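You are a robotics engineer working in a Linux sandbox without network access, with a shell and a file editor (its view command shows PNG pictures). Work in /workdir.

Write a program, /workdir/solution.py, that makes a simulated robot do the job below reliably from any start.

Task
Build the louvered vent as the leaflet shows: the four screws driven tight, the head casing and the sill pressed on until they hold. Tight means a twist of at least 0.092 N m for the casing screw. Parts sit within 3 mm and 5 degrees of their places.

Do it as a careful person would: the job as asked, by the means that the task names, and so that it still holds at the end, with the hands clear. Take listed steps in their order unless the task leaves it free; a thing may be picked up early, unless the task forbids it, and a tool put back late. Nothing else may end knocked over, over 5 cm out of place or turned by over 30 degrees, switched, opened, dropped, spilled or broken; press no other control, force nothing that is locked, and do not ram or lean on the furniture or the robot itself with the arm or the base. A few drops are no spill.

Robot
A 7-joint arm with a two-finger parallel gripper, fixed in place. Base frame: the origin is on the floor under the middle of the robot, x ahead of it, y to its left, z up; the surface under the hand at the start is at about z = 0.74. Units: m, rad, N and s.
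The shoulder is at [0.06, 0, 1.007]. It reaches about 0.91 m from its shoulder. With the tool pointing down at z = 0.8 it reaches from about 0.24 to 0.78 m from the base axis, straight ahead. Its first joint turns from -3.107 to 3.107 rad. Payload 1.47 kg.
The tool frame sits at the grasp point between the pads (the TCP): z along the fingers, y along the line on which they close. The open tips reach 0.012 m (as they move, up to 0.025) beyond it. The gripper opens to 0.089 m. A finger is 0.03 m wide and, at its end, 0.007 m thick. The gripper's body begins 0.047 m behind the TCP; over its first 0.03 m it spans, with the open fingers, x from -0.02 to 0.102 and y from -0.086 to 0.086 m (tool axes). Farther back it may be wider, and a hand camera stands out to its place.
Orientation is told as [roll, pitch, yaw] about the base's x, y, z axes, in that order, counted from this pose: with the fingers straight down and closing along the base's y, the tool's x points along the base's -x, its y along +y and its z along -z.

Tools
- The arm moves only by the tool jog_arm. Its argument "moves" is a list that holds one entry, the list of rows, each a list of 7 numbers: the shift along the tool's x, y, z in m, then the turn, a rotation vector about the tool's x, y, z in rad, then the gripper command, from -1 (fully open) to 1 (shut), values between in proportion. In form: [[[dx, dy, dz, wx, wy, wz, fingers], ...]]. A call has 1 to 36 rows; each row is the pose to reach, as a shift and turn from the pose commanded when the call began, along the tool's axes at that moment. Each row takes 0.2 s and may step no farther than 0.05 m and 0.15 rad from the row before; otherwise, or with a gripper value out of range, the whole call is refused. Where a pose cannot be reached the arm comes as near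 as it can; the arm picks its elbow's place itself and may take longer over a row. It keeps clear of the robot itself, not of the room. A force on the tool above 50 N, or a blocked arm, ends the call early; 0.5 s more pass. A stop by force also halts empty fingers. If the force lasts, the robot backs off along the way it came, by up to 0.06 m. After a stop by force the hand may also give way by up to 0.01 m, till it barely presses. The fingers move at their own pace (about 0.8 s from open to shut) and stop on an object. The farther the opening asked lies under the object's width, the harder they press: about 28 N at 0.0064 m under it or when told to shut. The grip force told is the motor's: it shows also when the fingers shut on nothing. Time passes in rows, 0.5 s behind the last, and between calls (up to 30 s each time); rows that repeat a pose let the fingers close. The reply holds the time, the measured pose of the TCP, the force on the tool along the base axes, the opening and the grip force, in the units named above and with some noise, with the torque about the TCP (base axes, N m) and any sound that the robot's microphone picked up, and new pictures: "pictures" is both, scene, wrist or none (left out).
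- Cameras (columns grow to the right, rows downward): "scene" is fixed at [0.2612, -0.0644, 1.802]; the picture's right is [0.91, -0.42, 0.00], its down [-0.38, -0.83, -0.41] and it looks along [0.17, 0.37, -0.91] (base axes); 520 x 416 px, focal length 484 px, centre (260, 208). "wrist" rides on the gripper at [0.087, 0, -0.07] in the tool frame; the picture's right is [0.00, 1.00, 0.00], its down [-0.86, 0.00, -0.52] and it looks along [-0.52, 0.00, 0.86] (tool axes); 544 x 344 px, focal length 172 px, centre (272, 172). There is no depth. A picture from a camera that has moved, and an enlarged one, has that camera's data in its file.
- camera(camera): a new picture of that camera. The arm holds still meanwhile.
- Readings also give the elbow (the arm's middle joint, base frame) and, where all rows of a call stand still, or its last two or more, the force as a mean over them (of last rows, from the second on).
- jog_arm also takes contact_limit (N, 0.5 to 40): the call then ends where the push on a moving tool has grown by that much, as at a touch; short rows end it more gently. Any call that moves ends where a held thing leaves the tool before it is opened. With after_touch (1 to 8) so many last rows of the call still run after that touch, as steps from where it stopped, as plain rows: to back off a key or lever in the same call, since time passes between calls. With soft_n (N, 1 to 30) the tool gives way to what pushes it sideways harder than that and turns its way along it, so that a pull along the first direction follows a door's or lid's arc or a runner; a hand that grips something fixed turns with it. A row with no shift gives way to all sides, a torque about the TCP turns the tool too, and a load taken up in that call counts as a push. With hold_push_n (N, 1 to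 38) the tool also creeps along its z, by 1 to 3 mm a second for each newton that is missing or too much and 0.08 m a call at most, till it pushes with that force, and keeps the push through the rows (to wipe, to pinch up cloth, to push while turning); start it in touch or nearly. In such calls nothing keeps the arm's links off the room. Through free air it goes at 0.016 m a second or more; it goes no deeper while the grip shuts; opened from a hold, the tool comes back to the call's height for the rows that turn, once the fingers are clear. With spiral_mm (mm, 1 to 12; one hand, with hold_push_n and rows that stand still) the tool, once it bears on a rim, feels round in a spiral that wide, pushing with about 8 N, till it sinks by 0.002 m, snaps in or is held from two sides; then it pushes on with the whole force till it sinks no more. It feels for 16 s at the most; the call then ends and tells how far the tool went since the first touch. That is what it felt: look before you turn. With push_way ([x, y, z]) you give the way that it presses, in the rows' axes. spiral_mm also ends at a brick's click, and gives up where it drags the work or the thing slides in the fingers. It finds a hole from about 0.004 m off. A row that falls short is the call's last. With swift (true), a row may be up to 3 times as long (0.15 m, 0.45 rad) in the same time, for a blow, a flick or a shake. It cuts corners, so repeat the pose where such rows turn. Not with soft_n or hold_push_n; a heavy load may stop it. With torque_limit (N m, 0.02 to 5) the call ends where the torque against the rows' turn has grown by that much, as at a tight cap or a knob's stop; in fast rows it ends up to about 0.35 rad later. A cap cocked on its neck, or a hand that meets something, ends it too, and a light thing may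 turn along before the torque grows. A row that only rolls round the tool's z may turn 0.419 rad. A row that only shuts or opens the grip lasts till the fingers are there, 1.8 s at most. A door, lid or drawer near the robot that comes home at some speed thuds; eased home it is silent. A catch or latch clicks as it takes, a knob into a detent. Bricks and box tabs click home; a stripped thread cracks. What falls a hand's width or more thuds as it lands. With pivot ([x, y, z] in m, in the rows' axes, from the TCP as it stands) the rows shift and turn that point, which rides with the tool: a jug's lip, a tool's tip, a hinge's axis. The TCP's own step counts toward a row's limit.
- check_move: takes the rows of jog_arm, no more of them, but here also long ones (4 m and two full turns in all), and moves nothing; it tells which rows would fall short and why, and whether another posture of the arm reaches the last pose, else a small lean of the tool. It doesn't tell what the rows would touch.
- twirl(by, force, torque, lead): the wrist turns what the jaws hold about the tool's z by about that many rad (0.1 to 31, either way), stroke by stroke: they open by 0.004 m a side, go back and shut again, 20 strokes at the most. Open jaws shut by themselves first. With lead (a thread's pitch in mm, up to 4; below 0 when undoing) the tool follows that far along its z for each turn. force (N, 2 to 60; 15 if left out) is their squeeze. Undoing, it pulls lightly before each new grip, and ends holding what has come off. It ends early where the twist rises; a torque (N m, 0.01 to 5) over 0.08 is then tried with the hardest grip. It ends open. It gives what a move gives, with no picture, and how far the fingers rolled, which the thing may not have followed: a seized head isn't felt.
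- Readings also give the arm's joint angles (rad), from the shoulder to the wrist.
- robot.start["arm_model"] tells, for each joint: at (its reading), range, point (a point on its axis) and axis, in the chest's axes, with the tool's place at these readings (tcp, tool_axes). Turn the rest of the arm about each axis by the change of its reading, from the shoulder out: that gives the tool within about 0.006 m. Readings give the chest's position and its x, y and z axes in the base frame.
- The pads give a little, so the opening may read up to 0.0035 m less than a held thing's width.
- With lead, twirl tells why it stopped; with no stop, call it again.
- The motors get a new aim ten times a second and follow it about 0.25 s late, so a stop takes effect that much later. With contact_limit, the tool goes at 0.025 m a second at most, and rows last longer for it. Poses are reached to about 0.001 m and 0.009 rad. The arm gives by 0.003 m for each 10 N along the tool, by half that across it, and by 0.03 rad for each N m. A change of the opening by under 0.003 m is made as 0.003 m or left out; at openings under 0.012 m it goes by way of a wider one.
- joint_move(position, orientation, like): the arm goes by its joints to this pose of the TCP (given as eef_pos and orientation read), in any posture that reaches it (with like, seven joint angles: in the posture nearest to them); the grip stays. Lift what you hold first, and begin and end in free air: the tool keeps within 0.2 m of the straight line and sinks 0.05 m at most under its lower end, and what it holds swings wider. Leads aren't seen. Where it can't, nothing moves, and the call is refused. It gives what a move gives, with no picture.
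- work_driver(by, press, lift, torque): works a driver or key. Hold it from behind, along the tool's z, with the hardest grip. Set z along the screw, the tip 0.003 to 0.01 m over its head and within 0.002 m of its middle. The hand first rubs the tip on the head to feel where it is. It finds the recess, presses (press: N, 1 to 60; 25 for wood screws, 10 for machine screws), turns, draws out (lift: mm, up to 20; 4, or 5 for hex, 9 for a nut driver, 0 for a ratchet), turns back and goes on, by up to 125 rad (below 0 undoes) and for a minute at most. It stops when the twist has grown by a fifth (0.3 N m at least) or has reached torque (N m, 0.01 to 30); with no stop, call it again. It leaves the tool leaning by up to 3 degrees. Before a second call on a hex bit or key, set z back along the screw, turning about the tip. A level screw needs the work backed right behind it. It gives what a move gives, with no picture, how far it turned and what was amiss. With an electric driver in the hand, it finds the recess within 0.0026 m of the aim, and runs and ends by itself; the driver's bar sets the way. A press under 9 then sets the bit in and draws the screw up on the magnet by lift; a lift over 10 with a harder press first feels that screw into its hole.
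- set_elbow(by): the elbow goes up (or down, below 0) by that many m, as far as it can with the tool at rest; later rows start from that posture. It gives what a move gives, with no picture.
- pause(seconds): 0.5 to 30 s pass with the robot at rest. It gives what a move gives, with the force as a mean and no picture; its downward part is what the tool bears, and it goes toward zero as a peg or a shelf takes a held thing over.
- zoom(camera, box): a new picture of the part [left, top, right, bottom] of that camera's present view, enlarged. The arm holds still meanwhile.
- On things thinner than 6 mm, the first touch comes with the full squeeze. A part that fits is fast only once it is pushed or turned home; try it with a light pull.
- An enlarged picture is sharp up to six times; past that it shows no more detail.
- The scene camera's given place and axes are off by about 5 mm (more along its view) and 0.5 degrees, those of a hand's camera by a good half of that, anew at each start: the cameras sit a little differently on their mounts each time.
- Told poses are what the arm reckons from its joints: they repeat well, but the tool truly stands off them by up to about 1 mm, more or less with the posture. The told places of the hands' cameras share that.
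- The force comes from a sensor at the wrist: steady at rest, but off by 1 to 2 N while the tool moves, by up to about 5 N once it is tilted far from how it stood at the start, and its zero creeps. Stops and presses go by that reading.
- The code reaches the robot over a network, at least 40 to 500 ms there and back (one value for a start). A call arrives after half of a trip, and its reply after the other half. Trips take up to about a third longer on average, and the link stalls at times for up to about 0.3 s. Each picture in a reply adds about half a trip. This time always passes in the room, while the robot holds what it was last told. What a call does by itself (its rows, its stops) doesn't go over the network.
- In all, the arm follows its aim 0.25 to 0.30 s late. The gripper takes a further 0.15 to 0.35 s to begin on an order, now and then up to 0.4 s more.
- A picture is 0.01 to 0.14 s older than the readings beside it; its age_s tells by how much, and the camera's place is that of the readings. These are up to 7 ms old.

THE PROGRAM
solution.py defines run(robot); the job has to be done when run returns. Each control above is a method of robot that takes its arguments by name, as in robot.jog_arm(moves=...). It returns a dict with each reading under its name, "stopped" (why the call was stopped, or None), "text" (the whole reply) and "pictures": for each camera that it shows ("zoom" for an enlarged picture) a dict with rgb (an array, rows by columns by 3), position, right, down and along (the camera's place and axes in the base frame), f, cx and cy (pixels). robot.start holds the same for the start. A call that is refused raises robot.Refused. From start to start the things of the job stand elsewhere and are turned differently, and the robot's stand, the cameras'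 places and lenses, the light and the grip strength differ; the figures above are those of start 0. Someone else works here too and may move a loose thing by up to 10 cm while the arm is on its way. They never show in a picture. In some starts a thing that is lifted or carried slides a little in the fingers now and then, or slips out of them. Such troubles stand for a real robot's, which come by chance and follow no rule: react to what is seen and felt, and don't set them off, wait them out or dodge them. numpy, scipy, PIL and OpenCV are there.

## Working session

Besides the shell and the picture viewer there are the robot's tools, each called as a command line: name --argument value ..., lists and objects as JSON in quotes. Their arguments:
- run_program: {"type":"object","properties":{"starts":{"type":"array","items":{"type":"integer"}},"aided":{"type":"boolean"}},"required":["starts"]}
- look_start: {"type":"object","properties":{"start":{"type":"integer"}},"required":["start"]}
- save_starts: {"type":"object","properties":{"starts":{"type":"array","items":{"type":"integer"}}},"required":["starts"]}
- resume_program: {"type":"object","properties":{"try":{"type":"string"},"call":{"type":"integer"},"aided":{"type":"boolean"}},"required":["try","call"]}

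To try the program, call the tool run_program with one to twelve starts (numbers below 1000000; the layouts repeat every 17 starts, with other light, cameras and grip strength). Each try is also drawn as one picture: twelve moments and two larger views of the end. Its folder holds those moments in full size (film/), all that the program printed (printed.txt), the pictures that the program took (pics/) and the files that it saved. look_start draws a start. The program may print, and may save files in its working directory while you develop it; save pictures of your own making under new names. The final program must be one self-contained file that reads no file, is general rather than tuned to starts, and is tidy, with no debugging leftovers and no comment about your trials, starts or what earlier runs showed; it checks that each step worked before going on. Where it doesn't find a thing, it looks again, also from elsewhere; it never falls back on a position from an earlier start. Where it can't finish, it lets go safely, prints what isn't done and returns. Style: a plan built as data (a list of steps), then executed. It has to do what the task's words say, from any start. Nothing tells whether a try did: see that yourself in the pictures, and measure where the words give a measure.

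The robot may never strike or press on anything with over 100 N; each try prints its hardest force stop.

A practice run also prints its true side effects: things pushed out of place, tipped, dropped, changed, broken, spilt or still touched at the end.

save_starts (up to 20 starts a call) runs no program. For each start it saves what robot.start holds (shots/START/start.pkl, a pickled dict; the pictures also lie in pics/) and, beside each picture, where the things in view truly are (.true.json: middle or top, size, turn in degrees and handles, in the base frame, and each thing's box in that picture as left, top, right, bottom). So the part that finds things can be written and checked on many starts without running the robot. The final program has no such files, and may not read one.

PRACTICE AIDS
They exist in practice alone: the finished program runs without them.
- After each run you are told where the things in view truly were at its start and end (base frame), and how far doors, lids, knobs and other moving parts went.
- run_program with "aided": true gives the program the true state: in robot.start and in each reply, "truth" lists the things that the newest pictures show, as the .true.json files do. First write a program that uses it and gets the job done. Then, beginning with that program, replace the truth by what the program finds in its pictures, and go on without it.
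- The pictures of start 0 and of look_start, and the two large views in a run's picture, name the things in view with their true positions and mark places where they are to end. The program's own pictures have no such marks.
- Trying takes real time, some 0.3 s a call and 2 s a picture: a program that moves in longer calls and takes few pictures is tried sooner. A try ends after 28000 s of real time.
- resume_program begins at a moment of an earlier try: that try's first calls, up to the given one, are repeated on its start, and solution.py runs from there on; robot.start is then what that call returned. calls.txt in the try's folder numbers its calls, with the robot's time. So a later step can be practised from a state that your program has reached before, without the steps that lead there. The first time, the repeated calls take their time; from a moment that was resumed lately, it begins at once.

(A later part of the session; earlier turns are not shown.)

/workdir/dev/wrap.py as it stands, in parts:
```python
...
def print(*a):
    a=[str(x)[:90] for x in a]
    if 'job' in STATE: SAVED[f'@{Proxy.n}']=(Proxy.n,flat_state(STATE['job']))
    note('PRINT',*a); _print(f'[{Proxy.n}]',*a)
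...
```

```bash
cd /workdir; sed -n 435,632p dev/p5_job.py; sed -n 910,1160p dev/p5_job.py
```

```text
            self.arm.ease_off(0.02)
        self.rise(0.03)
        raise Trouble(f"the {part.name} does not go onto its pegs")

    # ---- slats

    def slot_pose(self, slot):
        return self.rack @ Pose((0, RACK_SLOTS[slot], SLAT_FOOT))

    def slat_pose(self, groove, depth):
        """The pose of a slat whose lower edge is a depth into a groove."""
        mouth = Pose((GROOVE_MOUTHS[groove], 0, FRAME_HEIGHT), axes_from(-DOWN_GROOVE, Y))
        return self.frame @ (mouth + depth * DOWN_GROOVE)

    def room_to_insert(self, grip, groove, depth):
        worth = 1.0
        for way in (depth, -0.045):
            if worth > 0:
                goal = self.slat_pose(groove, way) @ grip.held
                worth = min(worth, self.merit(goal, grip.width + 6 * MM, ["litter"], 2 * MM))
        return worth

    def target_for(self, grip):
        """The first empty groove to which a slat can be brought in a grip, and how deep; None if there is none."""
        targets = [(groove, depth) for groove in self.grooves for depth in (24 * MM, 18 * MM)]
        return next((target for target in targets if self.room_to_insert(grip, *target) > 0.3), None)

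    def grip_slat(self, pose, grip):
        """Shut the fingers on a slat, from a little way off."""
        goal = pose @ grip.hand
        if self.feel(goal) < 4 * MM:
            hold = self.arm.tool.inv() @ goal @ grip.held.inv()
            if self.shut_on(SLAT, hold, 0.975 * grip.width, 0.075 * grip.width + 2 * MM):
                self.hold.p[1] -= (self.hold @ SLAT.middle)[1]
                return True
        return False

    def take_slat(self):
        slot, groove = self.slots[0], self.grooves[0]
        self.target = groove, 24 * MM if 0 < groove < 8 else 18 * MM

        def merit(option):
            pose, grip = option
            worth = min(self.merit(pose @ grip.hand, grip.gap, [f"slat {slot}"], 1.5 * MM),
                        self.room_to_insert(grip, *self.target))
            return worth > 0 and worth * self.nearness(pose @ grip.hand, self.slat_pose(*self.target) @ grip.hand)

        options = [(grip.cost, (self.slot_pose(slot) @ flip, grip))
                   for grip in usual_grips() for flip in SLAT.flips[:2]]
        pose, grip = self.choose(options, "take a slat", merit)
        self.arm.set_gap(grip.gap)
        self.travel(pose @ grip.hand + 0.045 * Z)
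        self.glide(pose @ grip.hand + 0.03 * Z)
        taken = self.grip_slat(pose, grip)
        self.room.drop(f"slat {self.slots.pop(0)}")
        self.rise(0.082)
        if not taken:
            self.astray[SLAT] = self.on_table(pose.p)
            raise Trouble("the fingers missed the slat")

    def retrieve_slat(self):
        """Find a slat that went astray and take it up, unless it sits in a pair of grooves."""
        slots = {slot: self.slot_pose(slot) for slot in range(9) if slot not in self.slots}
        grooves = [self.slat_pose(groove, depth) for groove in self.grooves for depth in (0.03, GROOVE_LENGTH)]
        for _ in range(4):
            found = self.find_astray(SLAT, self.astray[SLAT], ("slat", "frame's louver"), [*slots.values(), *grooves])
            for slot, pose in slots.items():
                if np.all(np.abs(pose.local(found @ SLAT.bulk) - SLAT.middle) < SLAT.half + 0.01) and self.tries % 3:
                    self.slots.insert(0, slot)
                    return self.take_slat()
            for groove in self.grooves:
                spread = np.abs(self.slat_pose(groove, 0).local(found @ SLAT.bulk))
                if np.all(spread < (0.069, 0.0065, 0.07)) and self.tries % 3:
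                    self.unpushed = groove
                    return None
            if len(self.tried) < 2 and self.take_stray_slat(found):
                return None
            self.tried.clear()
            self.drag_slat(found if found.y[2] > 0 else found @ SLAT.flips[1])
        raise Trouble("the slat does not come to lie where it can be taken")

    def take_stray_slat(self, found):
        """Take a slat as it lies, if possible so that it can be put in at once. Tells whether there was a way."""
        def merit(option):
            pose, grip = option
            worth = self.untried(pose @ grip.hand) and self.room_to_take(pose @ grip.hand, grip.gap)
            return worth > 0 and worth * (1 if self.target_for(grip) else 0.4)

        options = [(grip.cost / 2, (found @ flip, grip)) for grip in odd_grips() for flip in SLAT.flips]
        with self.room.having("stray", found, SLAT.box):
            choice = best_of(options, merit)
            if choice is None:
                return False
            pose, grip = choice
            self.target, goal = self.target_for(grip), pose @ grip.hand
            note("   GRIP", grip.cost, grip.gap, self.frame.R.T @ goal.z, grip.hand.p * 1000, self.target)
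            self.arm.set_gap(grip.gap)
            self.travel(goal - 0.04 * goal.z)
        unloaded = self.arm.force
        self.tried.append(goal)
        if not self.grip_slat(pose, grip):
            self.glide(goal - 0.04 * goal.z)
            raise Trouble("the fingers missed the slat")
        self.draw_out(unloaded)
        self.tried.clear()
        return True

    def drag_slat(self, pose):
        """Slide a slat to where it lies more freely."""
        sides = pose @ (np.array([(x, 0, z) for x in range(-50, 51, 25) for z in (-9, 67)]) * MM)

        def freedom(shift):
            return np.mean([np.clip(min(self.room_for(side[None] + shift, 0, ["table"])) / 0.01, 0.1, 1)
                            for side in sides])

        shifts = [(0.1 * (0.3 - back), pose @ (SLAT.middle + SLAT.half * (Y - back * way)), far * pose.R @ way)
                  for way, far, back in product((X, -X, Z, -Z), (0.03, 0.055, 0.085), (0, 0.3))]
        self.drag(SLAT, pose, pose.y, shifts, freedom)

    def lay_slat_aside(self):
        """Lay the held slat flat on the rack, or across the slats in it, with an edge standing out for a new grip."""
        across = len(self.slots) > 4
        bed = RACK_SLOTS[self.slots] if across else np.delete(RACK_SLOTS, self.slots)
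        level, rim = (SLAT_FOOT + SLAT.height, 0.04) if across else (RACK_HEIGHT, 0.055)
        options = []
        for side, quarter, flip, share in product((1, -1), (1, 3), SLAT.flips[:2], (0, 0.3, 0.5, 0.7, 1)):
            middle = self.rack @ (side * rim * (share == 0), bed.mean(), level)
            flat = Pose(R=turn(Z * (self.rack.yaw + quarter * np.pi / 2))) @ SLAT_LYING @ flip
            pose = Pose(R=turn(share * turn_between((flat @ self.hold.inv()).z, -Z))) @ flat
            pose += middle - (pose @ SLAT.corners)[:, 2].min() * Z
            options.append((share - np.linalg.norm(middle - self.frame.p), pose))
        gap = self.grip_gap + 0.012
        pose = self.choose(options, "lay the slat down",
                           lambda pose: self.merit(pose @ self.hold.inv() + 3 * MM * Z, gap, ["litter"], 2 * MM))
        self.lay_down(pose, gap)
        self.astray[SLAT] = self.on_table(pose @ SLAT.middle)

    def insert_slat(self):
        """Feel the held slat into its grooves. Each miss may turn it in the fingers, so only a few are risked."""
        groove, depth = self.target
        self.travel(self.slat_pose(groove, -0.045) @ self.hold.inv())
        for offset in GROOVE_PROBES + self.groove_shift * Y:
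            hand = Pose(offset) @ self.hold.inv()
            self.glide(self.slat_pose(groove, -SLIDE) @ hand)
            if self.feel(self.slat_pose(groove, depth) @ hand) < min(9 * MM, depth - 0.012):
                if SLAT not in self.astray:
                    self.groove_shift = np.clip(offset[1], -1.1 * MM, 1.9 * MM)
                by_edges, self.unpushed = self.grip_gap > 0.03, groove
                self.let_go(self.grip_gap + 6 * MM)
                return self.glide(self.arm.aim - 0.035 * (self.arm.aim.z if by_edges else self.frame.R @ DOWN_GROOVE))
        self.glide(self.slat_pose(groove, -0.045) @ hand)
        self.target = None
        raise Trouble("the slat does not go into its grooves")

    def push_slat(self, groove, offset):
        """Push a slat down its grooves with shut fingers. Tells how far short of home it ended."""
        home = self.slat_pose(groove, GROOVE_LENGTH)
        options = []
        for (rank, lean), roll in product(enumerate(np.array([20, -20, 30, -30, 40, -40]) * DEG), (23, 35)):
            side = np.sign(lean)
            hand = grasp((offset, 0, SLAT.height), (lean < 0) * np.pi, lean, 0, -side * CORNER, -side * roll * DEG)
            options.append((0.05 * rank + (roll - 23) / 40, home @ hand))
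        goal = self.choose(options, "push the slat",
                           lambda pose: min(self.merit(pose + out * home.z, MM, ["frame"]) for out in (0, 0.055)))
        self.arm.set_gap(0)
        self.travel(goal + 0.055 * home.z)
        short = self.feel(goal - 5 * MM * home.z, 6) - 5 * MM
        self.glide(goal + 0.055 * home.z)
        return short

    def fit_slat(self):
        if self.unpushed is None and self.part is not SLAT:
            if SLAT in self.astray:
                self.retrieve_slat()
            else:
                self.take_slat()
        if self.part is SLAT and self.target is None:
            self.lay_slat_aside()
            self.retrieve_slat()
        if self.part is SLAT:
            if self.target is None:
                raise Trouble("the slat cannot be put in as it is held")
            self.insert_slat()
        groove = self.unpushed
        shorts = [self.push_slat(groove, 0)]
        if shorts[0] > 3 * MM:
            shorts = [self.push_slat(groove, offset) for offset in (0.035, -0.035, 0)]
        self.unpushed, home = None, self.slat_pose(groove, GROOVE_LENGTH)
        if np.abs(shorts).max() > 3 * MM:
            self.astray[SLAT] = self.on_table(home @ SLAT.middle)
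            raise Trouble("the slat is not home in its grooves")
        self.astray.pop(SLAT, None)
        self.grooves.remove(groove)
        self.room.put(f"frame's louver {groove}", home, SLAT.box)

    # ---- casings

    def upside_down(self):
        self.lose(SCREW, hole)
        raise Trouble("the screw does not stand in its hole")

    def take_driver(self):
        self.find_driver()
        options = []
        for side, skew, (lean, height, back) in product(range(4), (0, 5, -5, 10, -10, 15, -15), DRIVER_GRIPS):
            yaw = self.driver.yaw + (90 * side + skew) * DEG
            grip = Pose(self.driver @ (height * MM * Z) + back * MM * heading(yaw), grasp(Z, yaw, lean * DEG, 0).R)
            options.append((abs(skew) / 20 + abs(lean + 30) / 60, grip))
        grip = self.choose(options, "take the driver", lambda grip: self.untried(grip) and min(
            self.merit(grip + rise * Z, 0.07, ["driver"]) for rise in (0, 0.09)))
        self.arm.set_gap(0.07)
        self.travel(grip - 0.08 * grip.z)
        pose, share = self.eye.look(self.driver @ DRIVER.corners).fit(DRIVER, self.driver, STANDING, 4 * MM)
        if share < 0.5 or np.linalg.norm(pose @ DRIVER.middle - self.driver @ DRIVER.middle) > 7 * MM:
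            self.tried.append(grip)
            raise Trouble("the driver is no longer seen where it was")
        hold = grip.inv() @ Pose(self.driver.p, axes_from(Z, grip.x))
        if self.feel(grip) > 4 * MM or not self.shut_on(DRIVER, hold, 45 * MM, 7 * MM):
            self.glide(grip - 0.08 * grip.z)
            raise Trouble("the fingers missed the driver")
        self.driver_yaw = (grip @ hold).yaw
        self.room.drop("driver")
        self.glide(self.arm.aim + 0.09 * Z, step=0.01)

    def hover_driver(self, points, yaws, skip):
        """Bring the held driver upright over the first of some points. Gives its pose with the tip at that point."""
        def merit(yaw):
            goals = [Pose.flat(*point, yaw) @ self.hold.inv() for point in points]
            worth = min(self.merit(goal, skip=skip) for goal in goals)
            return worth * self.nearness(goals[0]) if worth > 0 else worth

        pose = Pose.flat(*points[0], self.choose(yaws, "bring the driver there", merit))
        self.travel(pose @ self.hold.inv() + 0.045 * Z)
        return pose

    def measure_bit(self, pose):
        """Learn where the bit's tip is: its height by a light touch on a casing, the rest from a picture."""
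        self.gauge(pose)
        for rise in (0.014, 0.008):
            self.rise(rise)
            driver = self.arm.tool @ self.hold
            tip, score = self.eye.look(driver.p, 0.025).point(BIT_SIDE, driver.p, 0.035, 0.008)
            note("   BIT", score, driver.local(tip) * 1000, self.hold.inv().p * 1000)
            if score > 0.5:
                pivot = driver @ (self.hold.inv().p * Z)
                self.hold = self.arm.tool.inv() @ Pose(tip, axes_from(pivot - tip, driver.x))
                return

    def run_driver(self):
        """Press the driver down, which runs it, till its clutch clicks or it sinks no more. Tells which."""
        self.arm.sounds.clear()
        still = 0
        for push in (8, 10, 10, 10, 10, 12, 12, 12):
            height = self.arm.tool.p[2]
            self.arm.bear_down(push, 9)
            self.check_hold()
            still = still + 1 if height - self.arm.tool.p[2] < 0.5 * MM else 0
            if self.arm.heard("click") or still == 3:
                break
        return self.arm.heard("click")

    def free_bit(self):
        """Draw the bit out of a screw. It binds there, and would lift the frame, until push and twist are off it."""
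        slack, pull = 0.03, 3
        for _ in range(30):
            push, twist = self.arm.force[2] - self.unloaded[0], self.arm.moment[2] - self.unloaded[1]
            tip = Pose(self.arm.aim @ self.hold.p)
            note("   FREE", push, twist * 100)
            if abs(push) > 2.5:
                self.arm.move(self.arm.aim + np.clip(push / 2.2, -2, 5) * MM * Z)
            elif abs(twist) > slack:
                back = np.copysign(min(0.004 + abs(twist) / 20, 0.025), twist)
                self.arm.move(tip @ Pose(R=turn(Z * back)) @ tip.inv() @ self.arm.aim)
                slack += 0.003
            else:
                stopped = self.arm.move(self.arm.aim + 0.012 * Z, step=2 * MM, contact_limit=pull + max(push, 0))
                if not stopped and self.arm.force[2] > self.unloaded[0] - 3:
                    self.arm.ease_off(0.015)
                    return self.check_hold()
                slack, pull = 0, min(pull + 0.7, 7)
        raise Trouble("the bit sticks in the screw")

    def drive_screw(self, screw):
        if screw in self.tight:
            return self.free_bit() if self.part is DRIVER else None
        if self.part is not DRIVER:
            self.take_driver()
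        head = self.heads[screw]
        beside = head - np.sign(SCREW_HOLES[screw, 0]) * (0.045 + 0.005 * self.tries) * self.frame.x
        yaws = [(abs(np.sin(swing)) / 8, self.frame.yaw + swing) for swing in np.arange(24) * np.pi / 12]
        pose = self.hover_driver([beside, head], yaws, ["frame", f"screw {screw}"])
        self.measure_bit(pose)
        for offset in ring(2.2 * MM, 4 if self.tries else 0):
            goal = Pose(head + offset, pose.R) @ self.hold.inv()
            self.glide(goal + (SCREW_STANDS + 8 * MM) * Z)
            self.unloaded = self.arm.force[2], self.arm.moment[2]
            touch = self.feel(goal + 4 * MM * Z, 3, 2.5 * MM) + 4 * MM
            note("drive", offset, touch)
            if touch > 6 * MM or self.tries > 1:
                if self.run_driver():
                    self.tight.add(screw)
                    self.room.drop(f"screw {screw}")
                    return self.free_bit()
                self.free_bit()
            self.glide(goal + (SCREW_STANDS + 8 * MM) * Z)
        raise Trouble("the screw is not tight")

    def lower_driver(self, goal):
        """Feel the held driver into its stand: coarsely till the bit finds the hole, then finely till all goes in."""
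        offsets, found = spiral(3.5 * MM, 12 + 6 * self.tries), False
        while offsets:
            over = goal + offsets.pop(0)
            self.glide(over + 0.03 * Z)
            short = self.feel(over - (STAND_HEIGHT - DRIVER_FOOT + 3 * MM) * Z, 3)
            if short < 0.04:
                return
            self.glide(over + 0.03 * Z)
            if short < 0.062 and not found:
                goal, offsets, found = over, spiral(1.7 * MM, 18)[1:], True
        raise Trouble("the driver does not go into its stand")

    def return_driver(self):
        """Put the driver back into its stand; if it has left the hand, see that it stands there."""
        if self.part is not DRIVER:
            return self.find_driver()
        mouth = self.on_table(self.driver.p) + STAND_HEIGHT * Z
        yaws = [(abs(swing), self.driver_yaw + swing) for swing in np.arange(-2, 3) * 6 * DEG]
        self.lower_driver(self.hover_driver([mouth], yaws, ["stand"]) @ self.hold.inv())
        self.let_go(0.07)
        self.arm.move(self.arm.aim - 0.08 * self.arm.aim.z)
        self.room.put("driver", self.driver, DRIVER_BOX)

    # ---- the sill and the head casing

    def fit_end(self, part, u, yaws):
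        """Set the sill or the head casing on its pegs, at a place along the frame, and press it home."""
        places = [self.frame @ Pose.flat(u * MM, 0, FRAME_HEIGHT, yaw * DEG) for yaw in yaws]
        if part.name not in self.room.things:
            if self.part is not part:
                self.take_bar(part, places)
            self.seat(places)
            self.room.put(part.name, places[0], part.box)
        top = self.frame @ (np.copysign(END_PEGS, u), 0, FRAME_HEIGHT + part.height)
        options = [(abs(swing) / 10, grasp(top, self.frame.yaw + np.pi / 2 + swing, 0, 0))
                   for swing in np.arange(-3, 4) * np.pi / 6]
        goal = self.choose(options, f"press the {part.name}", lambda pose: self.merit(pose, MM, ["frame", part.name]))
        self.arm.set_gap(0)
        self.travel(goal + 0.01 * Z)
        height = self.feel(goal - 8 * MM * Z, step=2 * MM) - 8 * MM
        seated = -3 * MM < height < 4 * MM
        for push in (12, 20, 26, 31, 36) if seated else ():
            self.arm.bear_down(push, 4)
            if self.arm.heard("snap"):
                break
        note("press", height * 1000, self.arm.heard("snap"), self.arm.tool.p[2] - goal.p[2])
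        self.arm.ease_off(0.04)
        if not seated or not self.arm.heard("snap") and self.tries % 2:
            self.room.drop(part.name)
            self.lose(part, top)
            raise Trouble(f"the {part.name} is not on its pegs")
        if not self.arm.heard("snap"):
            raise Trouble(f"the {part.name} did not snap home")

    def stand_clear(self):
        self.look_down(self.frame.p, 0.42)

    def put_back(self):
        """Put whatever the hand holds back where it came from."""
        if self.part is DRIVER:
            self.return_driver()
        elif self.part:
            pose, self.ground = self.source
            self.lose(self.part, pose.p)
            self.lay_down(pose, self.grip_gap + 8 * MM)

    def recover(self):
        """Ease off whatever the hand touches. A part that has failed three times is put back, to be taken anew."""
        try:
            self.arm.move(self.arm.aim + 0.02 * Z, contact_limit=10)
            self.check_hold()
            if self.tries % 3 == 2 and self.part is not SLAT:
                self.put_back()
        except self.faults as trouble:
            print(trouble)

    def give_up(self):
        """End with an empty hand that touches nothing."""
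        with suppress(*self.faults):
            self.put_back()
        with suppress(*self.faults):
            if self.part:
                self.feel(self.arm.aim - (self.arm.aim.p[2] - self.table) * Z, 3)
                self.let_go(self.grip_gap + 0.012)
            self.rise(0.05)


TRIES = 10
PLAN = [
    ("find the frame", Job.find_frame),
    ("find the drivers", Job.find_driver),
    ("measure the frame", Job.calibrate),
    ("find the slats", Job.find_rack),
    *[(f"slat {slat}", Job.fit_slat) for slat in (1, 2)],
    ("measure the frame again", Job.relocate_frame),
    *[(f"slat {slat}", Job.fit_slat) for slat in range(3, 10)],
    ("measure the frame once more", Job.relocate_frame),
    ("far side casing", Job.fit_casing, 74),
    ("check the far side casing", Job.check_casing, 74),
    ("near side casing", Job.fit_casing, -74),
    ("check the near side casing", Job.check_casing, -74),
    *[(f"stand screw {screw + 1}", Job.stand_screw, screw) for screw in range(4)],
    *[(f"drive screw {screw + 1}", Job.drive_screw, screw) for screw in range(4)],
    ("put the driver back", Job.return_driver),
    ("sill", Job.fit_end, SILL, -156, (90, -90)),
    ("head casing", Job.fit_end, HEAD, 165.2, (-90,)),
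    ("stand clear", Job.stand_clear),
]


def carry_out(job, step):
    """Do one step of the plan, trying again where it fails. Tells whether it was done."""
    what, action, *arguments = step
    job.tried, job.balked = [], []
    for job.tries in range(TRIES):
        job.ground = None
        try:
            action(job, *arguments)
            return True
        except job.faults as trouble:
            print(f"{what}: {trouble}")
            job.recover()
    return False


def run(robot):
    job = Job(robot)
    for index, step in enumerate(PLAN):
        if not carry_out(job, step):
            job.give_up()
            print("Not done:", ", ".join(what for what, *_ in PLAN[index:]))
            return
    print("The vent is built.")
```

```bash
cd /workdir; grep -v jog_arm runs/123_start218/calls.txt | tail -20; python3 -c "
from PIL import Image
import glob
fs=['502','504','506','510','519','545','565','583','606','648']
W=Image.new('RGB',(1600,1200))
for i,f in enumerate(fs):
    im=Image.open(f'runs/123_start218/pics/{f}_zoom.png'); im.thumbnail((400,400)); W.paste(im,((i%4)*400,(i//4)*400)); print(f,Image.open(f'runs/123_start218/pics/{f}_zoom.png').size)
W.save('pics/a.png')
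"
```

```text
452 802.7 s zoom
454 805.3 s zoom
455 806.2 s zoom
459 814.8 s zoom
468 835.4 s zoom
493 871.4 s zoom
512 900.9 s zoom
530 927.3 s zoom
552 970.5 s zoom
554 973.1 s zoom
555 973.5 s zoom
556 973.8 s zoom
559 977.9 s zoom
583 1027.5 s zoom
586 1033.1 s zoom
587 1033.6 s zoom
588 1034.0 s zoom
591 1042.9 s joint_move
593 1044.3 s zoom
617 1084.1 s joint_move
502 (544, 344)
504 (544, 344)
506 (544, 344)
510 (544, 344)
519 (544, 344)
545 (544, 344)
565 (544, 344)
583 (544, 344)
606 (544, 344)
648 (544, 344)
```

View /workdir/pics/a.png

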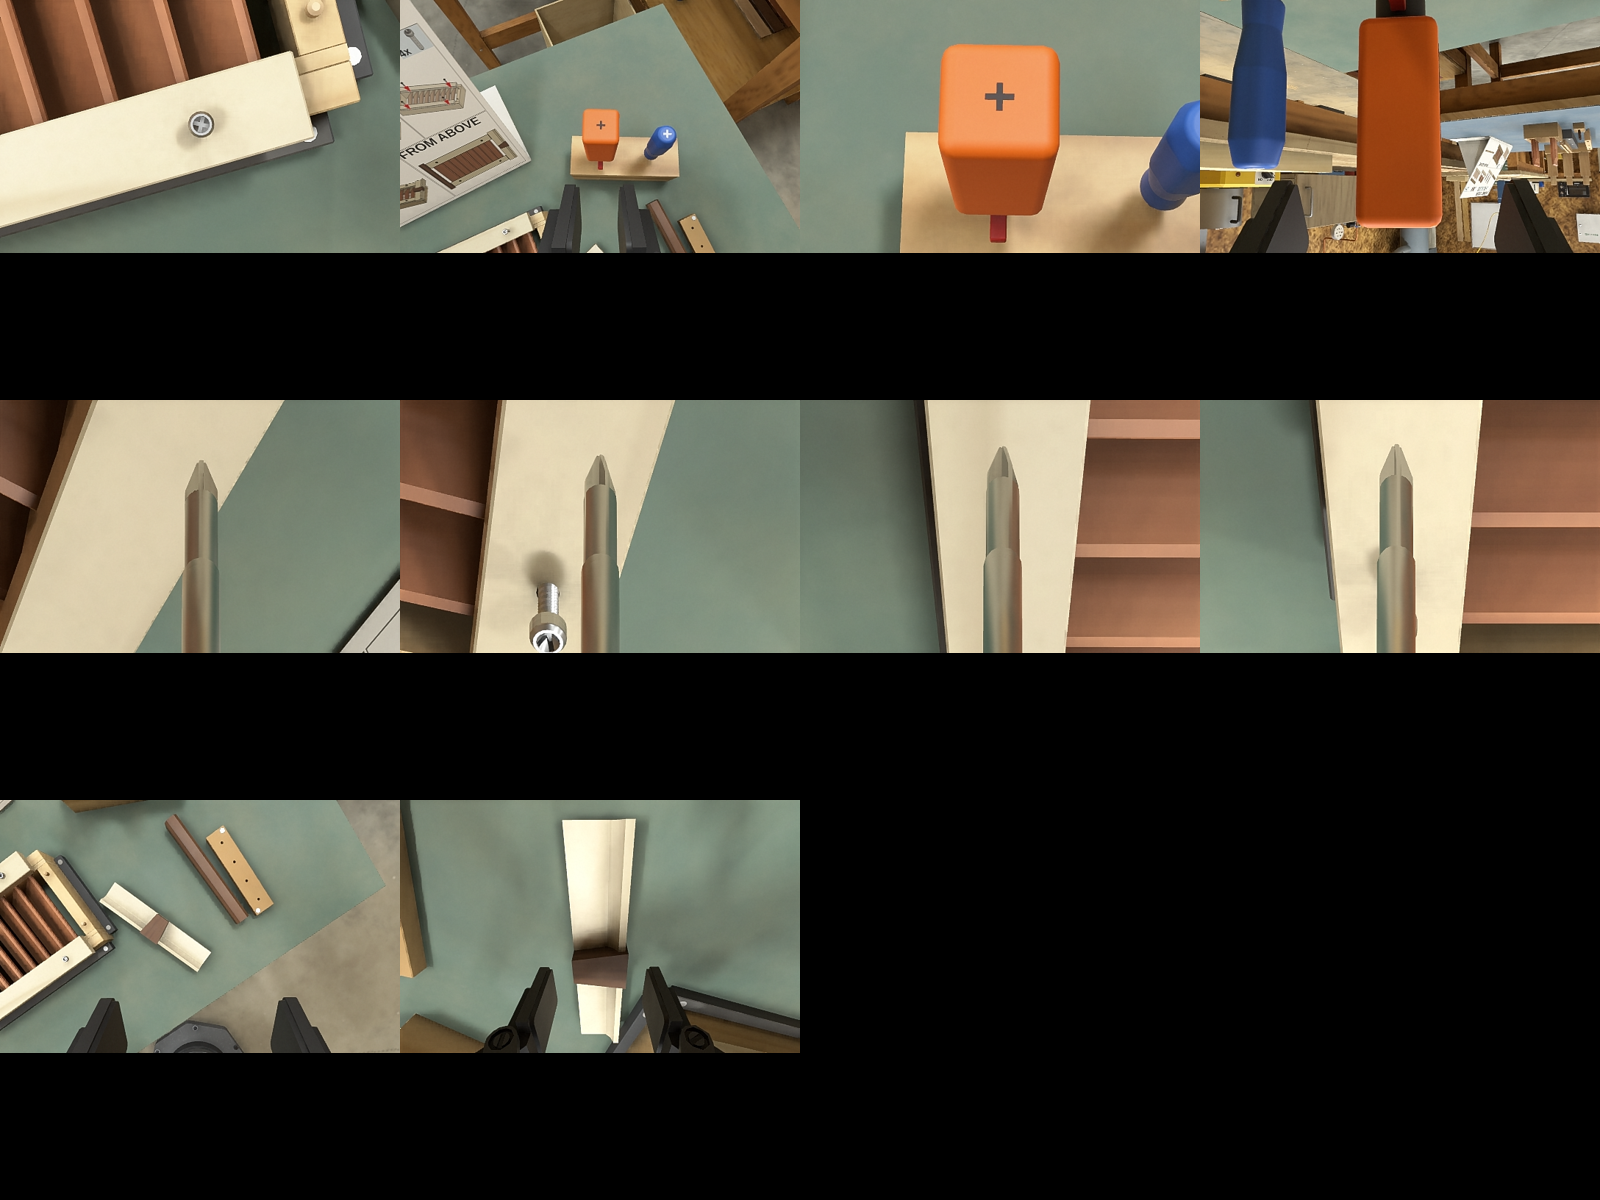

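```bash
cd /workdir; python3 -c "
from PIL import Image
fs=['608','609','610','613','638','641','642','643']
W=Image.new('RGB',(1632,1032))
for i,f in enumerate(fs):
    im=Image.open(f'runs/123_start218/pics/{f}_zoom.png'); W.paste(im,((i%3)*544,(i//3)*344))
im=Image.open('runs/123_start218/film.png'); print(im.size)
W.paste(im.crop((850,690,1090,840)).resize((544,340),Image.LANCZOS),(1088,688))
W.save('pics/b.png')
"; sed -n 465,555p runs/123_start218/calls.txt | awk '{printf "%s:%s:%s ",$1,$2,substr($4,1,1)}'
```

```text
(1280, 1000)
465:832.7:j 466:833.6:j 467:835.2:j 468:835.4:z 469:836.5:j 470:838.6:j 471:841.4:j 472:844.0:j 473:846.7:j 474:847.6:j 475:848.5:j 476:849.4:j 477:850.3:j 478:851.1:j 479:852.8:j 480:853.7:j 481:855.1:j 482:856.0:j 483:856.9:j 484:857.7:j 485:858.6:j 486:860.5:j 487:862.2:j 488:864.5:j 489:866.2:j 490:868.9:j 491:870.3:j 492:871.2:j 493:871.4:z 494:872.6:j 495:874.6:j 496:877.3:j 497:880.0:j 498:882.7:j 499:883.6:j 500:884.5:j 501:885.4:j 502:886.3:j 503:888.0:j 504:888.9:j 505:891.6:j 506:892.5:j 507:895.3:j 508:896.3:j 509:899.0:j 510:899.9:j 511:900.8:j 512:900.9:z 513:902.1:j 514:904.1:j 515:906.8:j 516:909.4:j 517:912.1:j 518:913.0:j 519:913.9:j 520:914.8:j 521:915.7:j 522:916.6:j 523:918.5:j 524:919.3:j 525:921.7:j 526:922.7:j 527:925.4:j 528:926.3:j 529:927.2:j 530:927.3:z 531:928.5:j 532:930.3:j 533:933.0:j 534:935.7:j 535:938.4:j 536:941.0:j 537:941.9:j 538:942.9:j 539:943.8:j 540:944.7:j 541:945.6:j 542:946.5:j 543:948.4:j 544:949.3:j 545:952.7:j 546:953.6:j 547:958.1:j 548:959.6:j 549:960.7:j 550:968.2:j 551:970.3:j 552:970.5:z 553:973.0:j 554:973.1:z 555:973.5:z 
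```

View /workdir/pics/b.png

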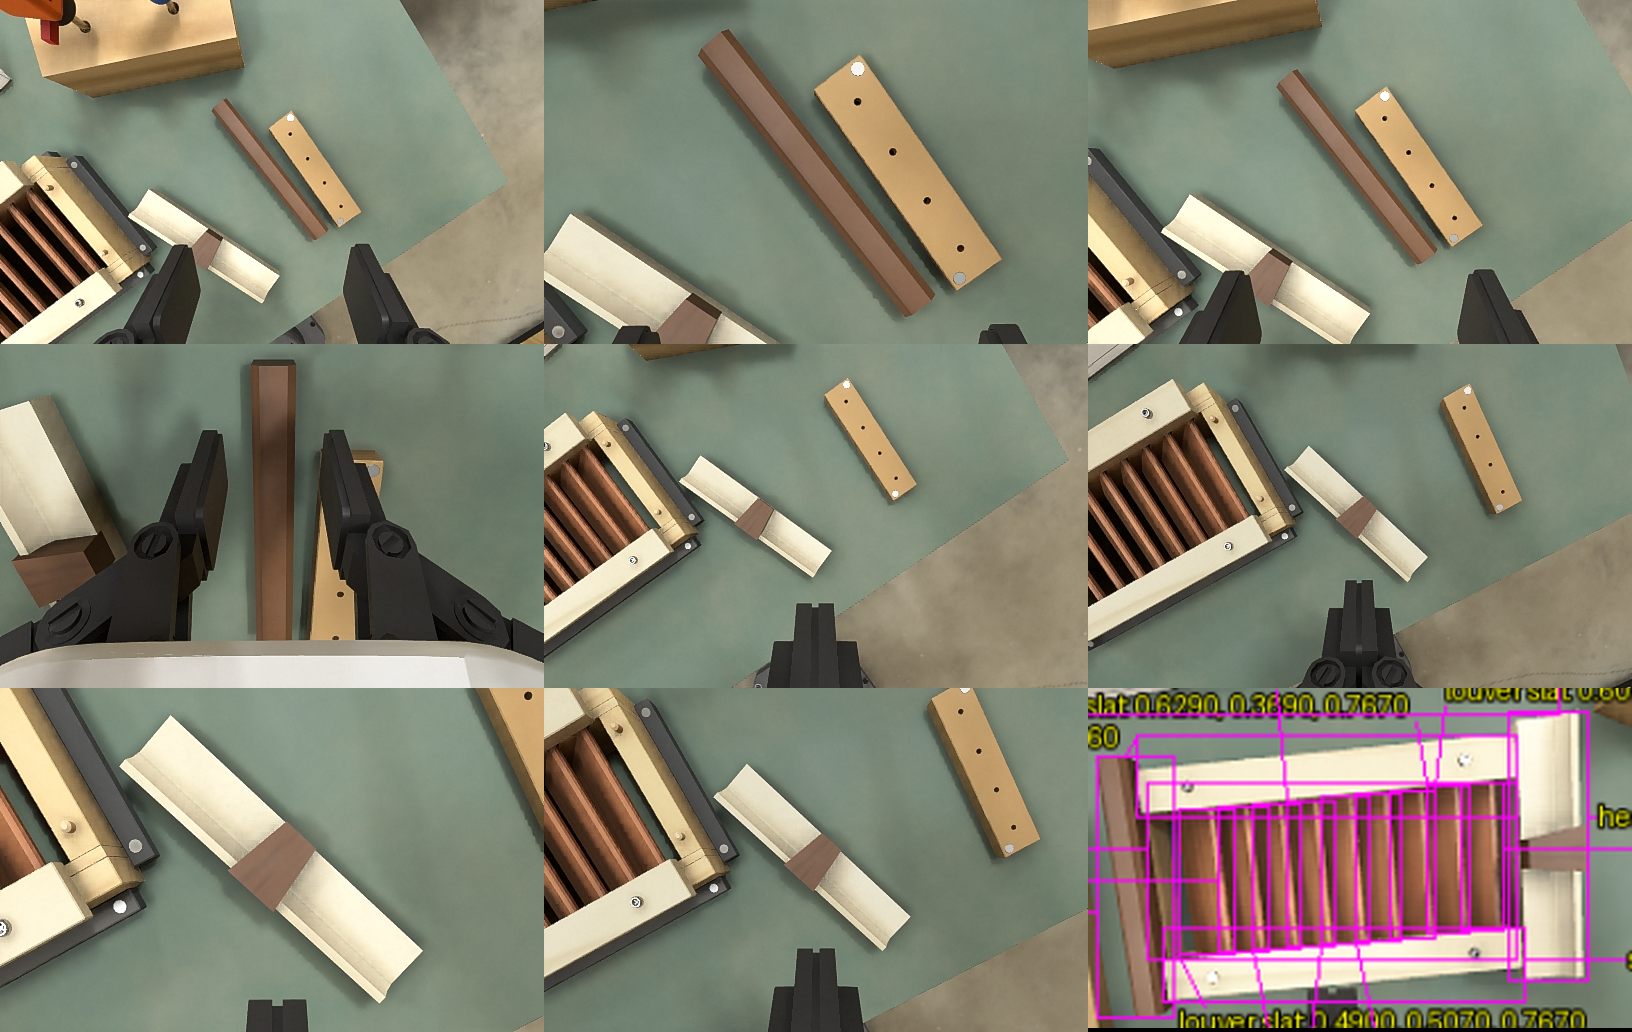

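```bash
cd /workdir; ls runs/123_start216/pics | grep png | tr '\n' ' '; sed -n 150,200p runs/123_start216/calls.txt | awk '{printf "%s:%s:%s ",$1,$2,substr($4,1,1)}'; cat dev/p4_room.py | sed -n 1,330p
```

```text
000_scene.png 000_wrist.png 004_wrist.png 006_zoom.png 007_zoom.png 008_zoom.png 009_zoom.png 012_zoom.png 013_zoom.png 016_zoom.png 017_zoom.png 018_zoom.png 019_zoom.png 022_zoom.png 023_zoom.png 024_zoom.png 025_zoom.png 029_zoom.png 030_zoom.png 031_zoom.png 032_zoom.png 035_zoom.png 036_zoom.png 037_zoom.png 038_zoom.png 041_zoom.png 042_zoom.png 043_zoom.png 044_zoom.png 049_zoom.png 050_zoom.png 051_zoom.png 052_zoom.png 055_zoom.png 056_zoom.png 057_zoom.png 058_zoom.png 061_zoom.png 063_zoom.png 107_zoom.png 108_zoom.png 109_zoom.png 110_zoom.png 150:291.4:j 151:292.6:j 152:293.7:j 153:295.0:j 154:301.4:j 155:303.5:j 156:305.8:j 157:309.2:j 158:310.3:j 159:311.6:j 160:317.4:j 161:318.2:j 162:320.1:j 163:321.4:j 164:322.5:j 165:328.1:j 166:329.1:j 167:331.7:j 168:333.5:j 169:334.5:j 170:335.8:j 171:338.1:j 172:339.7:j 173:343.0:j 174:344.1:j 175:345.6:j 176:352.0:j 177:357.7:j 178:359.0:j 179:359.9:j 180:361.9:j 181:363.4:j 182:364.5:j 183:371.4:j 184:376.8:j 185:377.8:j 186:379.8:j 187:380.8:j 188:382.8:j 189:384.1:j 190:386.3:j 191:387.4:j 192:389.9:j 193:390.9:j 194:393.5:j 195:394.8:j 196:395.6:j 197:397.0:j 198:399.3:j 199:400.9:j 200:403.7:j 

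# ---------------------------------------------------------------- the hand in the room

TABLE = 0.74
LITTER = 31
SLIDE = 22 * MM
RISES = (0, 0.075, 0.1, 0.125, 0.15, 0.18, 0.21, 0.25, 0.3, 0.36, 0.44)
FLAT = (20 * MM, 20 * MM, 0, 0, 0, 0.3)
ANYHOW = (3 * MM, 3 * MM, 3 * MM, 0.1, 0.1, 0.1)
STANDING = (5 * MM, 5 * MM, MM, 0.02, 0.02, 0.2)


class Ground:
    """What lies on the table round a point, from a picture taken above it.

    known: the corners of convex things that are left out of it.
    """

    SPAN = 0.16

    def __init__(self, view, middle, known, span=SPAN):
        self.middle, self.span, self.eye = middle + 3 * MM * Z, span, view.camera.p
        table = view.flatten(view.likeness("table"), self.middle, span, MM)[0]
        free = np.uint8(cv2.medianBlur(table, 3) > 0.2)
        self.table = cv2.morphologyEx(free, cv2.MORPH_OPEN, np.ones((5, 5), np.uint8))
        for corners in known:
            hull = cv2.convexHull(np.int32(self._cells(self._shadows(corners)[0]) + 0.5))
            cv2.fillConvexPoly(free, hull, 1)
            cv2.polylines(free, [hull], True, 1, thickness=4)
        self.open = cv2.distanceTransform(cv2.medianBlur(free, 9), cv2.DIST_L2, 5) * MM
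        if self.table.any():
            cv2.fillConvexPoly(self.table, cv2.convexHull(cv2.findNonZero(self.table)), 1)
            free |= 1 - cv2.erode(self.table, np.ones((5, 5), np.uint8))
        self.distance = cv2.distanceTransform(free, cv2.DIST_L2, 5) * MM

    def _shadows(self, points):
        """Where on the table some points show in the picture, and how much enlarged."""
        scale = (self.eye[2] - self.middle[2]) / np.maximum(self.eye[2] - points[:, 2], MM)
        return self.eye + (points - self.eye) * scale[:, None], scale

    def _cells(self, points):
        return (points - self.middle)[:, :2] / MM + int(self.span / MM)

    def bears(self, points):
        return View.sample(self.table, self._cells(points)[None]).all()

    def shows_empty(self, points, radii):
        """Which spheres the camera has seen through, down to the table or to a known thing."""
        shadows, scale = self._shadows(points)
        return View.sample(self.open, self._cells(shadows)[None])[0] > (radii + 3 * MM) * scale

    def clearance(self, points, radii):
        beside = View.sample(self.distance, self._cells(points)[None])[0]
        above = np.maximum(0, points[:, 2] - self.middle[2] + (3 - LITTER) * MM)
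        return (np.hypot(beside, above) - radii).min()


class Room:
    """The table and the things on it, as boxes: x, y and z limits (mm) in the axes of a pose."""

    def __init__(self):
        self.things = {}
        self.put("robot", Pose(), (-100, 110, -100, 100, 0, 1080))
        for name, top in (("table", 0), ("litter", LITTER), ("unseen", 270)):
            self.put(name, Pose(TABLE * Z), (-2000, 2000, -2000, 2000, -500, top))

    def put(self, name, pose, *boxes):
        low, high = np.reshape(boxes, (-1, 1, 3, 2)).transpose(3, 0, 1, 2) * MM
        self.things[name] = (pose, (low + high) / 2, (high - low) / 2)

    def drop(self, name):
        self.things.pop(name, None)

    @contextmanager
    def having(self, name, pose, *boxes):
        """Count a thing in for a while."""
        self.put(name, pose, *boxes)
        try:
            yield
        finally:
            self.drop(name)

    def low_boxes(self):
        """The corners of each box that stands less than a hand high on the table."""
        signs = np.array([(x, y, z) for x in (-1, 1) for y in (-1, 1) for z in (-1, 1)])
        boxes = [pose @ (middle + signs * half) for pose, middles, halves in self.things.values()
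                 for middle, half in zip(middles, halves)]
        return [corners for corners in boxes if np.abs(corners[:, 2] - TABLE).max() < 0.1]

    def depths(self, view, names):
        """For each pixel of a view, the depth of the nearest of the things whose names begin in some ways."""
        depth = np.full(view.depth.shape, 9.0, np.float32)
        rays = view.ray(np.dstack(np.indices(depth.shape)[::-1]))
        for name, (pose, middles, halves) in self.things.items():
            if name.startswith(names) and not name.startswith(("litter", "robot", "leaflet")):
                slopes = np.float32(1 / (rays @ pose.R + 1e-9)).transpose(2, 0, 1).copy()
                for middle, half in zip(np.float32(middles - pose.local(view.camera.p)), np.float32(halves)):
                    reach, spread = middle[0, :, None, None] * slopes, half[0, :, None, None] * np.abs(slopes)
                    near, far = (reach - spread).max(0), (reach + spread).min(0)
                    depth = np.where((0 < near) & (near < far), np.minimum(depth, near), depth)
        return depth

    def distances(self, points, skip=(), only=""):
        """How far some points are from the things. skip and only hold beginnings of their names."""
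        least = np.full(len(points), np.inf)
        for name, (pose, middles, halves) in self.things.items():
            if name.startswith(only) and not name.startswith(tuple(skip)):
                out = np.abs(pose.local(points) - middles) - halves
                apart = np.linalg.norm(np.maximum(out, 0), axis=-1) + np.minimum(out.max(-1), 0)
                least = np.minimum(least, apart.min(0))
        return least

    def clearance(self, points, radii=0, skip=(), only=""):
        return (self.distances(np.atleast_2d(points), skip, only) - radii).min()


def best_of(options, merit):
    """From (cost, option) pairs, the option with the most merit for its cost; None if none has any."""
    best, most = None, -np.inf
    for cost, option in sorted(options, key=lambda pair: pair[0]):
        if 1 - cost <= most:
            break
        worth = merit(option)
        if worth > 0 and worth - cost > most:
            best, most = option, worth - cost
    return best


def unlike(pose, others, distance=0.012, angle=0.3):
    return not any(np.all(np.less(pose.gap_to(other), (distance, angle))) for other in others)


def ring(radius, count):
    """No offset, and then some level ones round it."""
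    return [np.zeros(3), *(radius * heading(2 * np.pi * k / count) for k in range(count))]


def spiral(spacing, count):
    """Level offsets that cover a disc evenly, from its middle outward."""
    return [0.55 * spacing * np.sqrt(k) * heading(2.4 * k) for k in range(count)]


class Worker:
    """Moves, looks, takes and lets go.

    hold is the pose of the held part in the tool's axes; source is its pose and its ground when it was taken.
    leads are the places at which parts were seen, and astray the place at which each was last lost.
    tried are the grips that have failed, and balked the viewpoints that the arm did not get to.
    """

    def __init__(self, robot):
        self.arm = Arm(robot)
        self.eye = Eye(self.arm)
        self.room = Room()
        self.table = TABLE
        self.leads = defaultdict(list)
        self.part = self.hold = self.source = self.grip_gap = self.ground = None
        self.astray, self.tried, self.balked = {}, [], []
        self.faults = Trouble, robot.Refused, ValueError, cv2.error

    def on_table(self, point):
        return np.r_[point[:2], self.table]

    def _spheres(self, pose, q, gap):
        """The hand, the held part, and the outer forearm wherever the arm may choose to put its elbow."""
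        _, shoulder, _, elbow, _, wrist, _ = self.arm.model.forward(q)[1]
        elbows = [wrist + turn(unit(wrist - shoulder) * swing) @ (elbow - wrist) for swing in (-0.6, 0, 0.6)]
        hand, forearm = hand_spheres(gap), np.vstack([np.linspace(wrist, end, 7)[:5] for end in elbows])
        forearm = forearm[np.linalg.norm((forearm - shoulder)[:, :2], axis=1) > 0.2]
        load = self.hold @ self.part.bulk if self.part else np.empty((0, 3))
        return (np.r_[pose @ hand[:, :3], forearm, pose @ load],
                np.r_[hand[:, 3], np.full(len(forearm), 0.06), np.zeros(len(load))])

    def room_for(self, points, radii, skip=()):
        """The room that some spheres leave to the known things, and to the small ones on the table."""
        if self.ground is None or "litter" in skip:
            return self.room.clearance(points, radii, skip), np.inf
        unseen = ~self.ground.shows_empty(points, radii)
        things = min(self.room.clearance(points, radii, ["litter", "leaflet", *skip]),
                     self.room.clearance(points, np.where(unseen, radii, -1), only="leaflet"))
        return things, self.ground.clearance(points, radii)

    def clearance(self, pose, q=None):
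        q = self.arm.model.posture(pose) if q is None else q
        return -1.0 if q is None else min(self.room_for(*self._spheres(pose, q, self.arm.gap)))

    def merit(self, pose, gap=None, skip=(), margin=0.01):
        """1 for a pose that is easy to reach and well clear of things, 0 or less for one that won't do."""
        q = self.arm.model.posture(pose) if pose.z[2] < -0.3 else None
        ease = self.arm.model.ease(q)
        if ease <= 0:
            return -1.0
        things, litter = self.room_for(*self._spheres(pose, q, gap or self.arm.gap), skip)
        return min(1.0, ease / 0.35, things / margin, litter / (3 * MM))

    def nearness(self, goal, start=None):
        """1 if the joints need not turn on the way to a pose, and the less the more they do."""
        q = self.arm.q if start is None else self.arm.model.posture(start)
        return np.exp(-np.abs(self.arm.model.posture(goal) - q).sum() / 20)

    def choose(self, options, what, merit=None):
        choice = best_of(options, merit or self.merit)
        if choice is None:
            raise Trouble(f"no way to {what}")
        return choice

    def untried(self, grip):
        """Whether a grip is unlike those that have failed in this step."""
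        return unlike(grip, self.tried)

    def glide(self, *poses, **options):
        try:
            self.arm.glide(poses, **options)
        finally:
            self.check_hold()

    def travel(self, goal):
        """Go to a pose through free air. An empty hand stops on the way if the arm's posture has drifted."""
        way = self._way_to(goal)
        if self.part:
            return self.glide(*way, goal)
        self.glide(*way)
        for _ in range(5):
            postures = self.arm.unwinding()
            if not len(postures):
                break
            if min(self.clearance(self.arm.model.forward(q)[0], q) for q in postures) > 0.025:
                self.arm.unwind()
                break
            higher = self.arm.raised(self.arm.aim, self.arm.aim.p[2] + 0.06)
            if min(self.merit(higher), self.merit(higher.toward(self.arm.aim, 0.5))) <= 0:
                break
            self.glide(higher)
        if max(self.arm.aim.gap_to(goal)) > 2 * MM:
            self.glide(*self._way_to(goal), goal)

    def _way_to(self, goal):
        """A safe way to a place above a pose: a direct one, else by way of a place high up before the robot."""
        start, model = self.arm.aim, self.arm.model
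        if self.clearance(goal) < 0:
            raise Trouble("there is no room for the hand")
        for margin in (SLIDE if self.part else 15 * MM, 8 * MM):
            way = self._direct_way(start, goal, margin)
            if way:
                return way
            hub = self.on_table(model.shoulder) + 0.42 * heading(model.outward((start.p + goal.p) / 2)) + 0.36 * Z
            for stop in (Pose(hub, start.R), Pose(hub, goal.R), Pose(hub, start.toward(goal, 0.5).R)):
                if self.merit(stop) > 0.3:
                    legs = self._direct_way(start, stop, margin), self._direct_way(stop, goal, margin)
                    if all(legs):
                        return [*legs[0], stop, *legs[1]]
        raise Trouble("no free way for the arm")

    def _direct_way(self, start, goal, margin):
        """The lowest way from above one pose to above another that keeps a margin, or None."""
        ends = self.clearance(start), self.clearance(goal)
        need = np.clip(min(ends) - 2 * MM, 3 * MM, margin)
        for level, rise in product((True, False) if self.part else (False,), RISES):
            for way in self.arm.routes(start, goal, self.table + rise, level):
                legs = (start.toward(way[0], 0.5), goal.toward(way[-1], 0.5))
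                if (all(self.clearance(pose) >= need for pose in way)
                        and all(self.clearance(leg) > min(need, end - MM) for leg, end in zip(legs, ends))):
                    return way
        return None

    def look_down(self, target, distance, yaw=None, slant=0.0):
        """Bring the camera over a target, as near as can be to the way asked."""
        yaw = self.arm.model.outward(target) if yaw is None else yaw
        options = [(abs(swing) / 3 + abs(tip) + 2 * more,
                    self.eye.aimed(target, yaw + swing, slant + tip, distance + more))
                   for swing in (0, 0.4, -0.4, 0.8, -0.8, 1.4, -1.4) for tip in (0, 0.15, -0.15, 0.3, 0.5)
                   for more in (0, 0.06, 0.12)]
        pose = self.choose(options, "look there", lambda pose: unlike(pose, self.balked, 0.15) and self.merit(pose))
        self.balked.append(pose)
        self.travel(pose)
        self.balked.pop()

    def feel(self, goal, limit=4, step=0.045):
        """Move till the hand meets something. Tells how far short of the goal it ended."""
        way = unit(goal.p - self.arm.aim.p)
        self.arm.move(goal, step=step, contact_limit=limit)
        self.check_hold()
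        return (goal.p - self.arm.tool.p) @ way

    def shut_on(self, part, hold, width, leeway):
        """Shut the fingers, and tell whether they hold something of about a width."""
        before = self.arm.gap
        if abs(self.arm.set_gap(0) - width) < leeway:
            self.part, self.hold, self.grip_gap = part, hold, self.arm.gap
            self.source = self.arm.tool @ hold, self.ground
            return True
        note("   closed to", self.arm.gap * 1000)
        self.arm.set_gap(before)
        return False

    def check_hold(self):
        """Tell from the opening whether the held part is still there."""
        if self.part and "left the tool" in (self.arm.reply["stopped"] or ""):
            self.arm.set_gap(0)
        if self.part and self.arm.gap < min(0.4 * self.grip_gap, self.grip_gap - 2 * MM):
            lost, self.part = self.part, None
            self.lose(lost, self.arm.tool @ self.hold @ lost.middle)
            raise Trouble(f"the {lost.name} slipped out of the fingers")

    def lose(self, part, point):
        self.astray[part] = self.on_table(point)
        self.leads[part].insert(0, self.astray[part])

    def note_ground(self, view, spot, part, pose):
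        """Note what lies on the table round a spot, beside a part and the known things."""
        self.ground = Ground(view, spot, self.room.low_boxes() + [pose @ corners for _, corners in part.pieces])

    def decoys(self, points, alike):
        """Which points lie in mid-air, in known things that look like a part, or where the leaflet may show it."""
        heights = points[:, 2] - self.table
        printed = (self.room.things["leaflet"][0].local(points)[:, 1] > 0) & (heights > 0.02)
        return printed | (heights > 0.1) | (self.room.distances(points, only=alike) < MM)

    def survey(self, part, spot, alike, guesses):
        """Look at a spot from four sides for a part that lies anyhow. Gives its pose, or None."""
        outward, views = self.arm.model.outward(spot), []
        self.ground = None
        self.arm.set_gap(0.085)
        for swing, slant in ((0, 35), (80, 35), (-80, 35), (0, 0)):
            self.look_down(spot + 0.03 * Z, 0.3, outward + swing * DEG, slant * DEG)
            views.append(self.eye.look(spot + 0.03 * Z, 0.085 + part.half[0]))
        ways = [flat for _, flat in views[-1].search(part.faces, spot, 0.2, 3 * MM)] if part.faces else []
        ways = [flat for flat in ways if not self.decoys((flat @ part.middle)[None], "frame")]
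        lookout = Lookout(views, part, self.room, alike)
```

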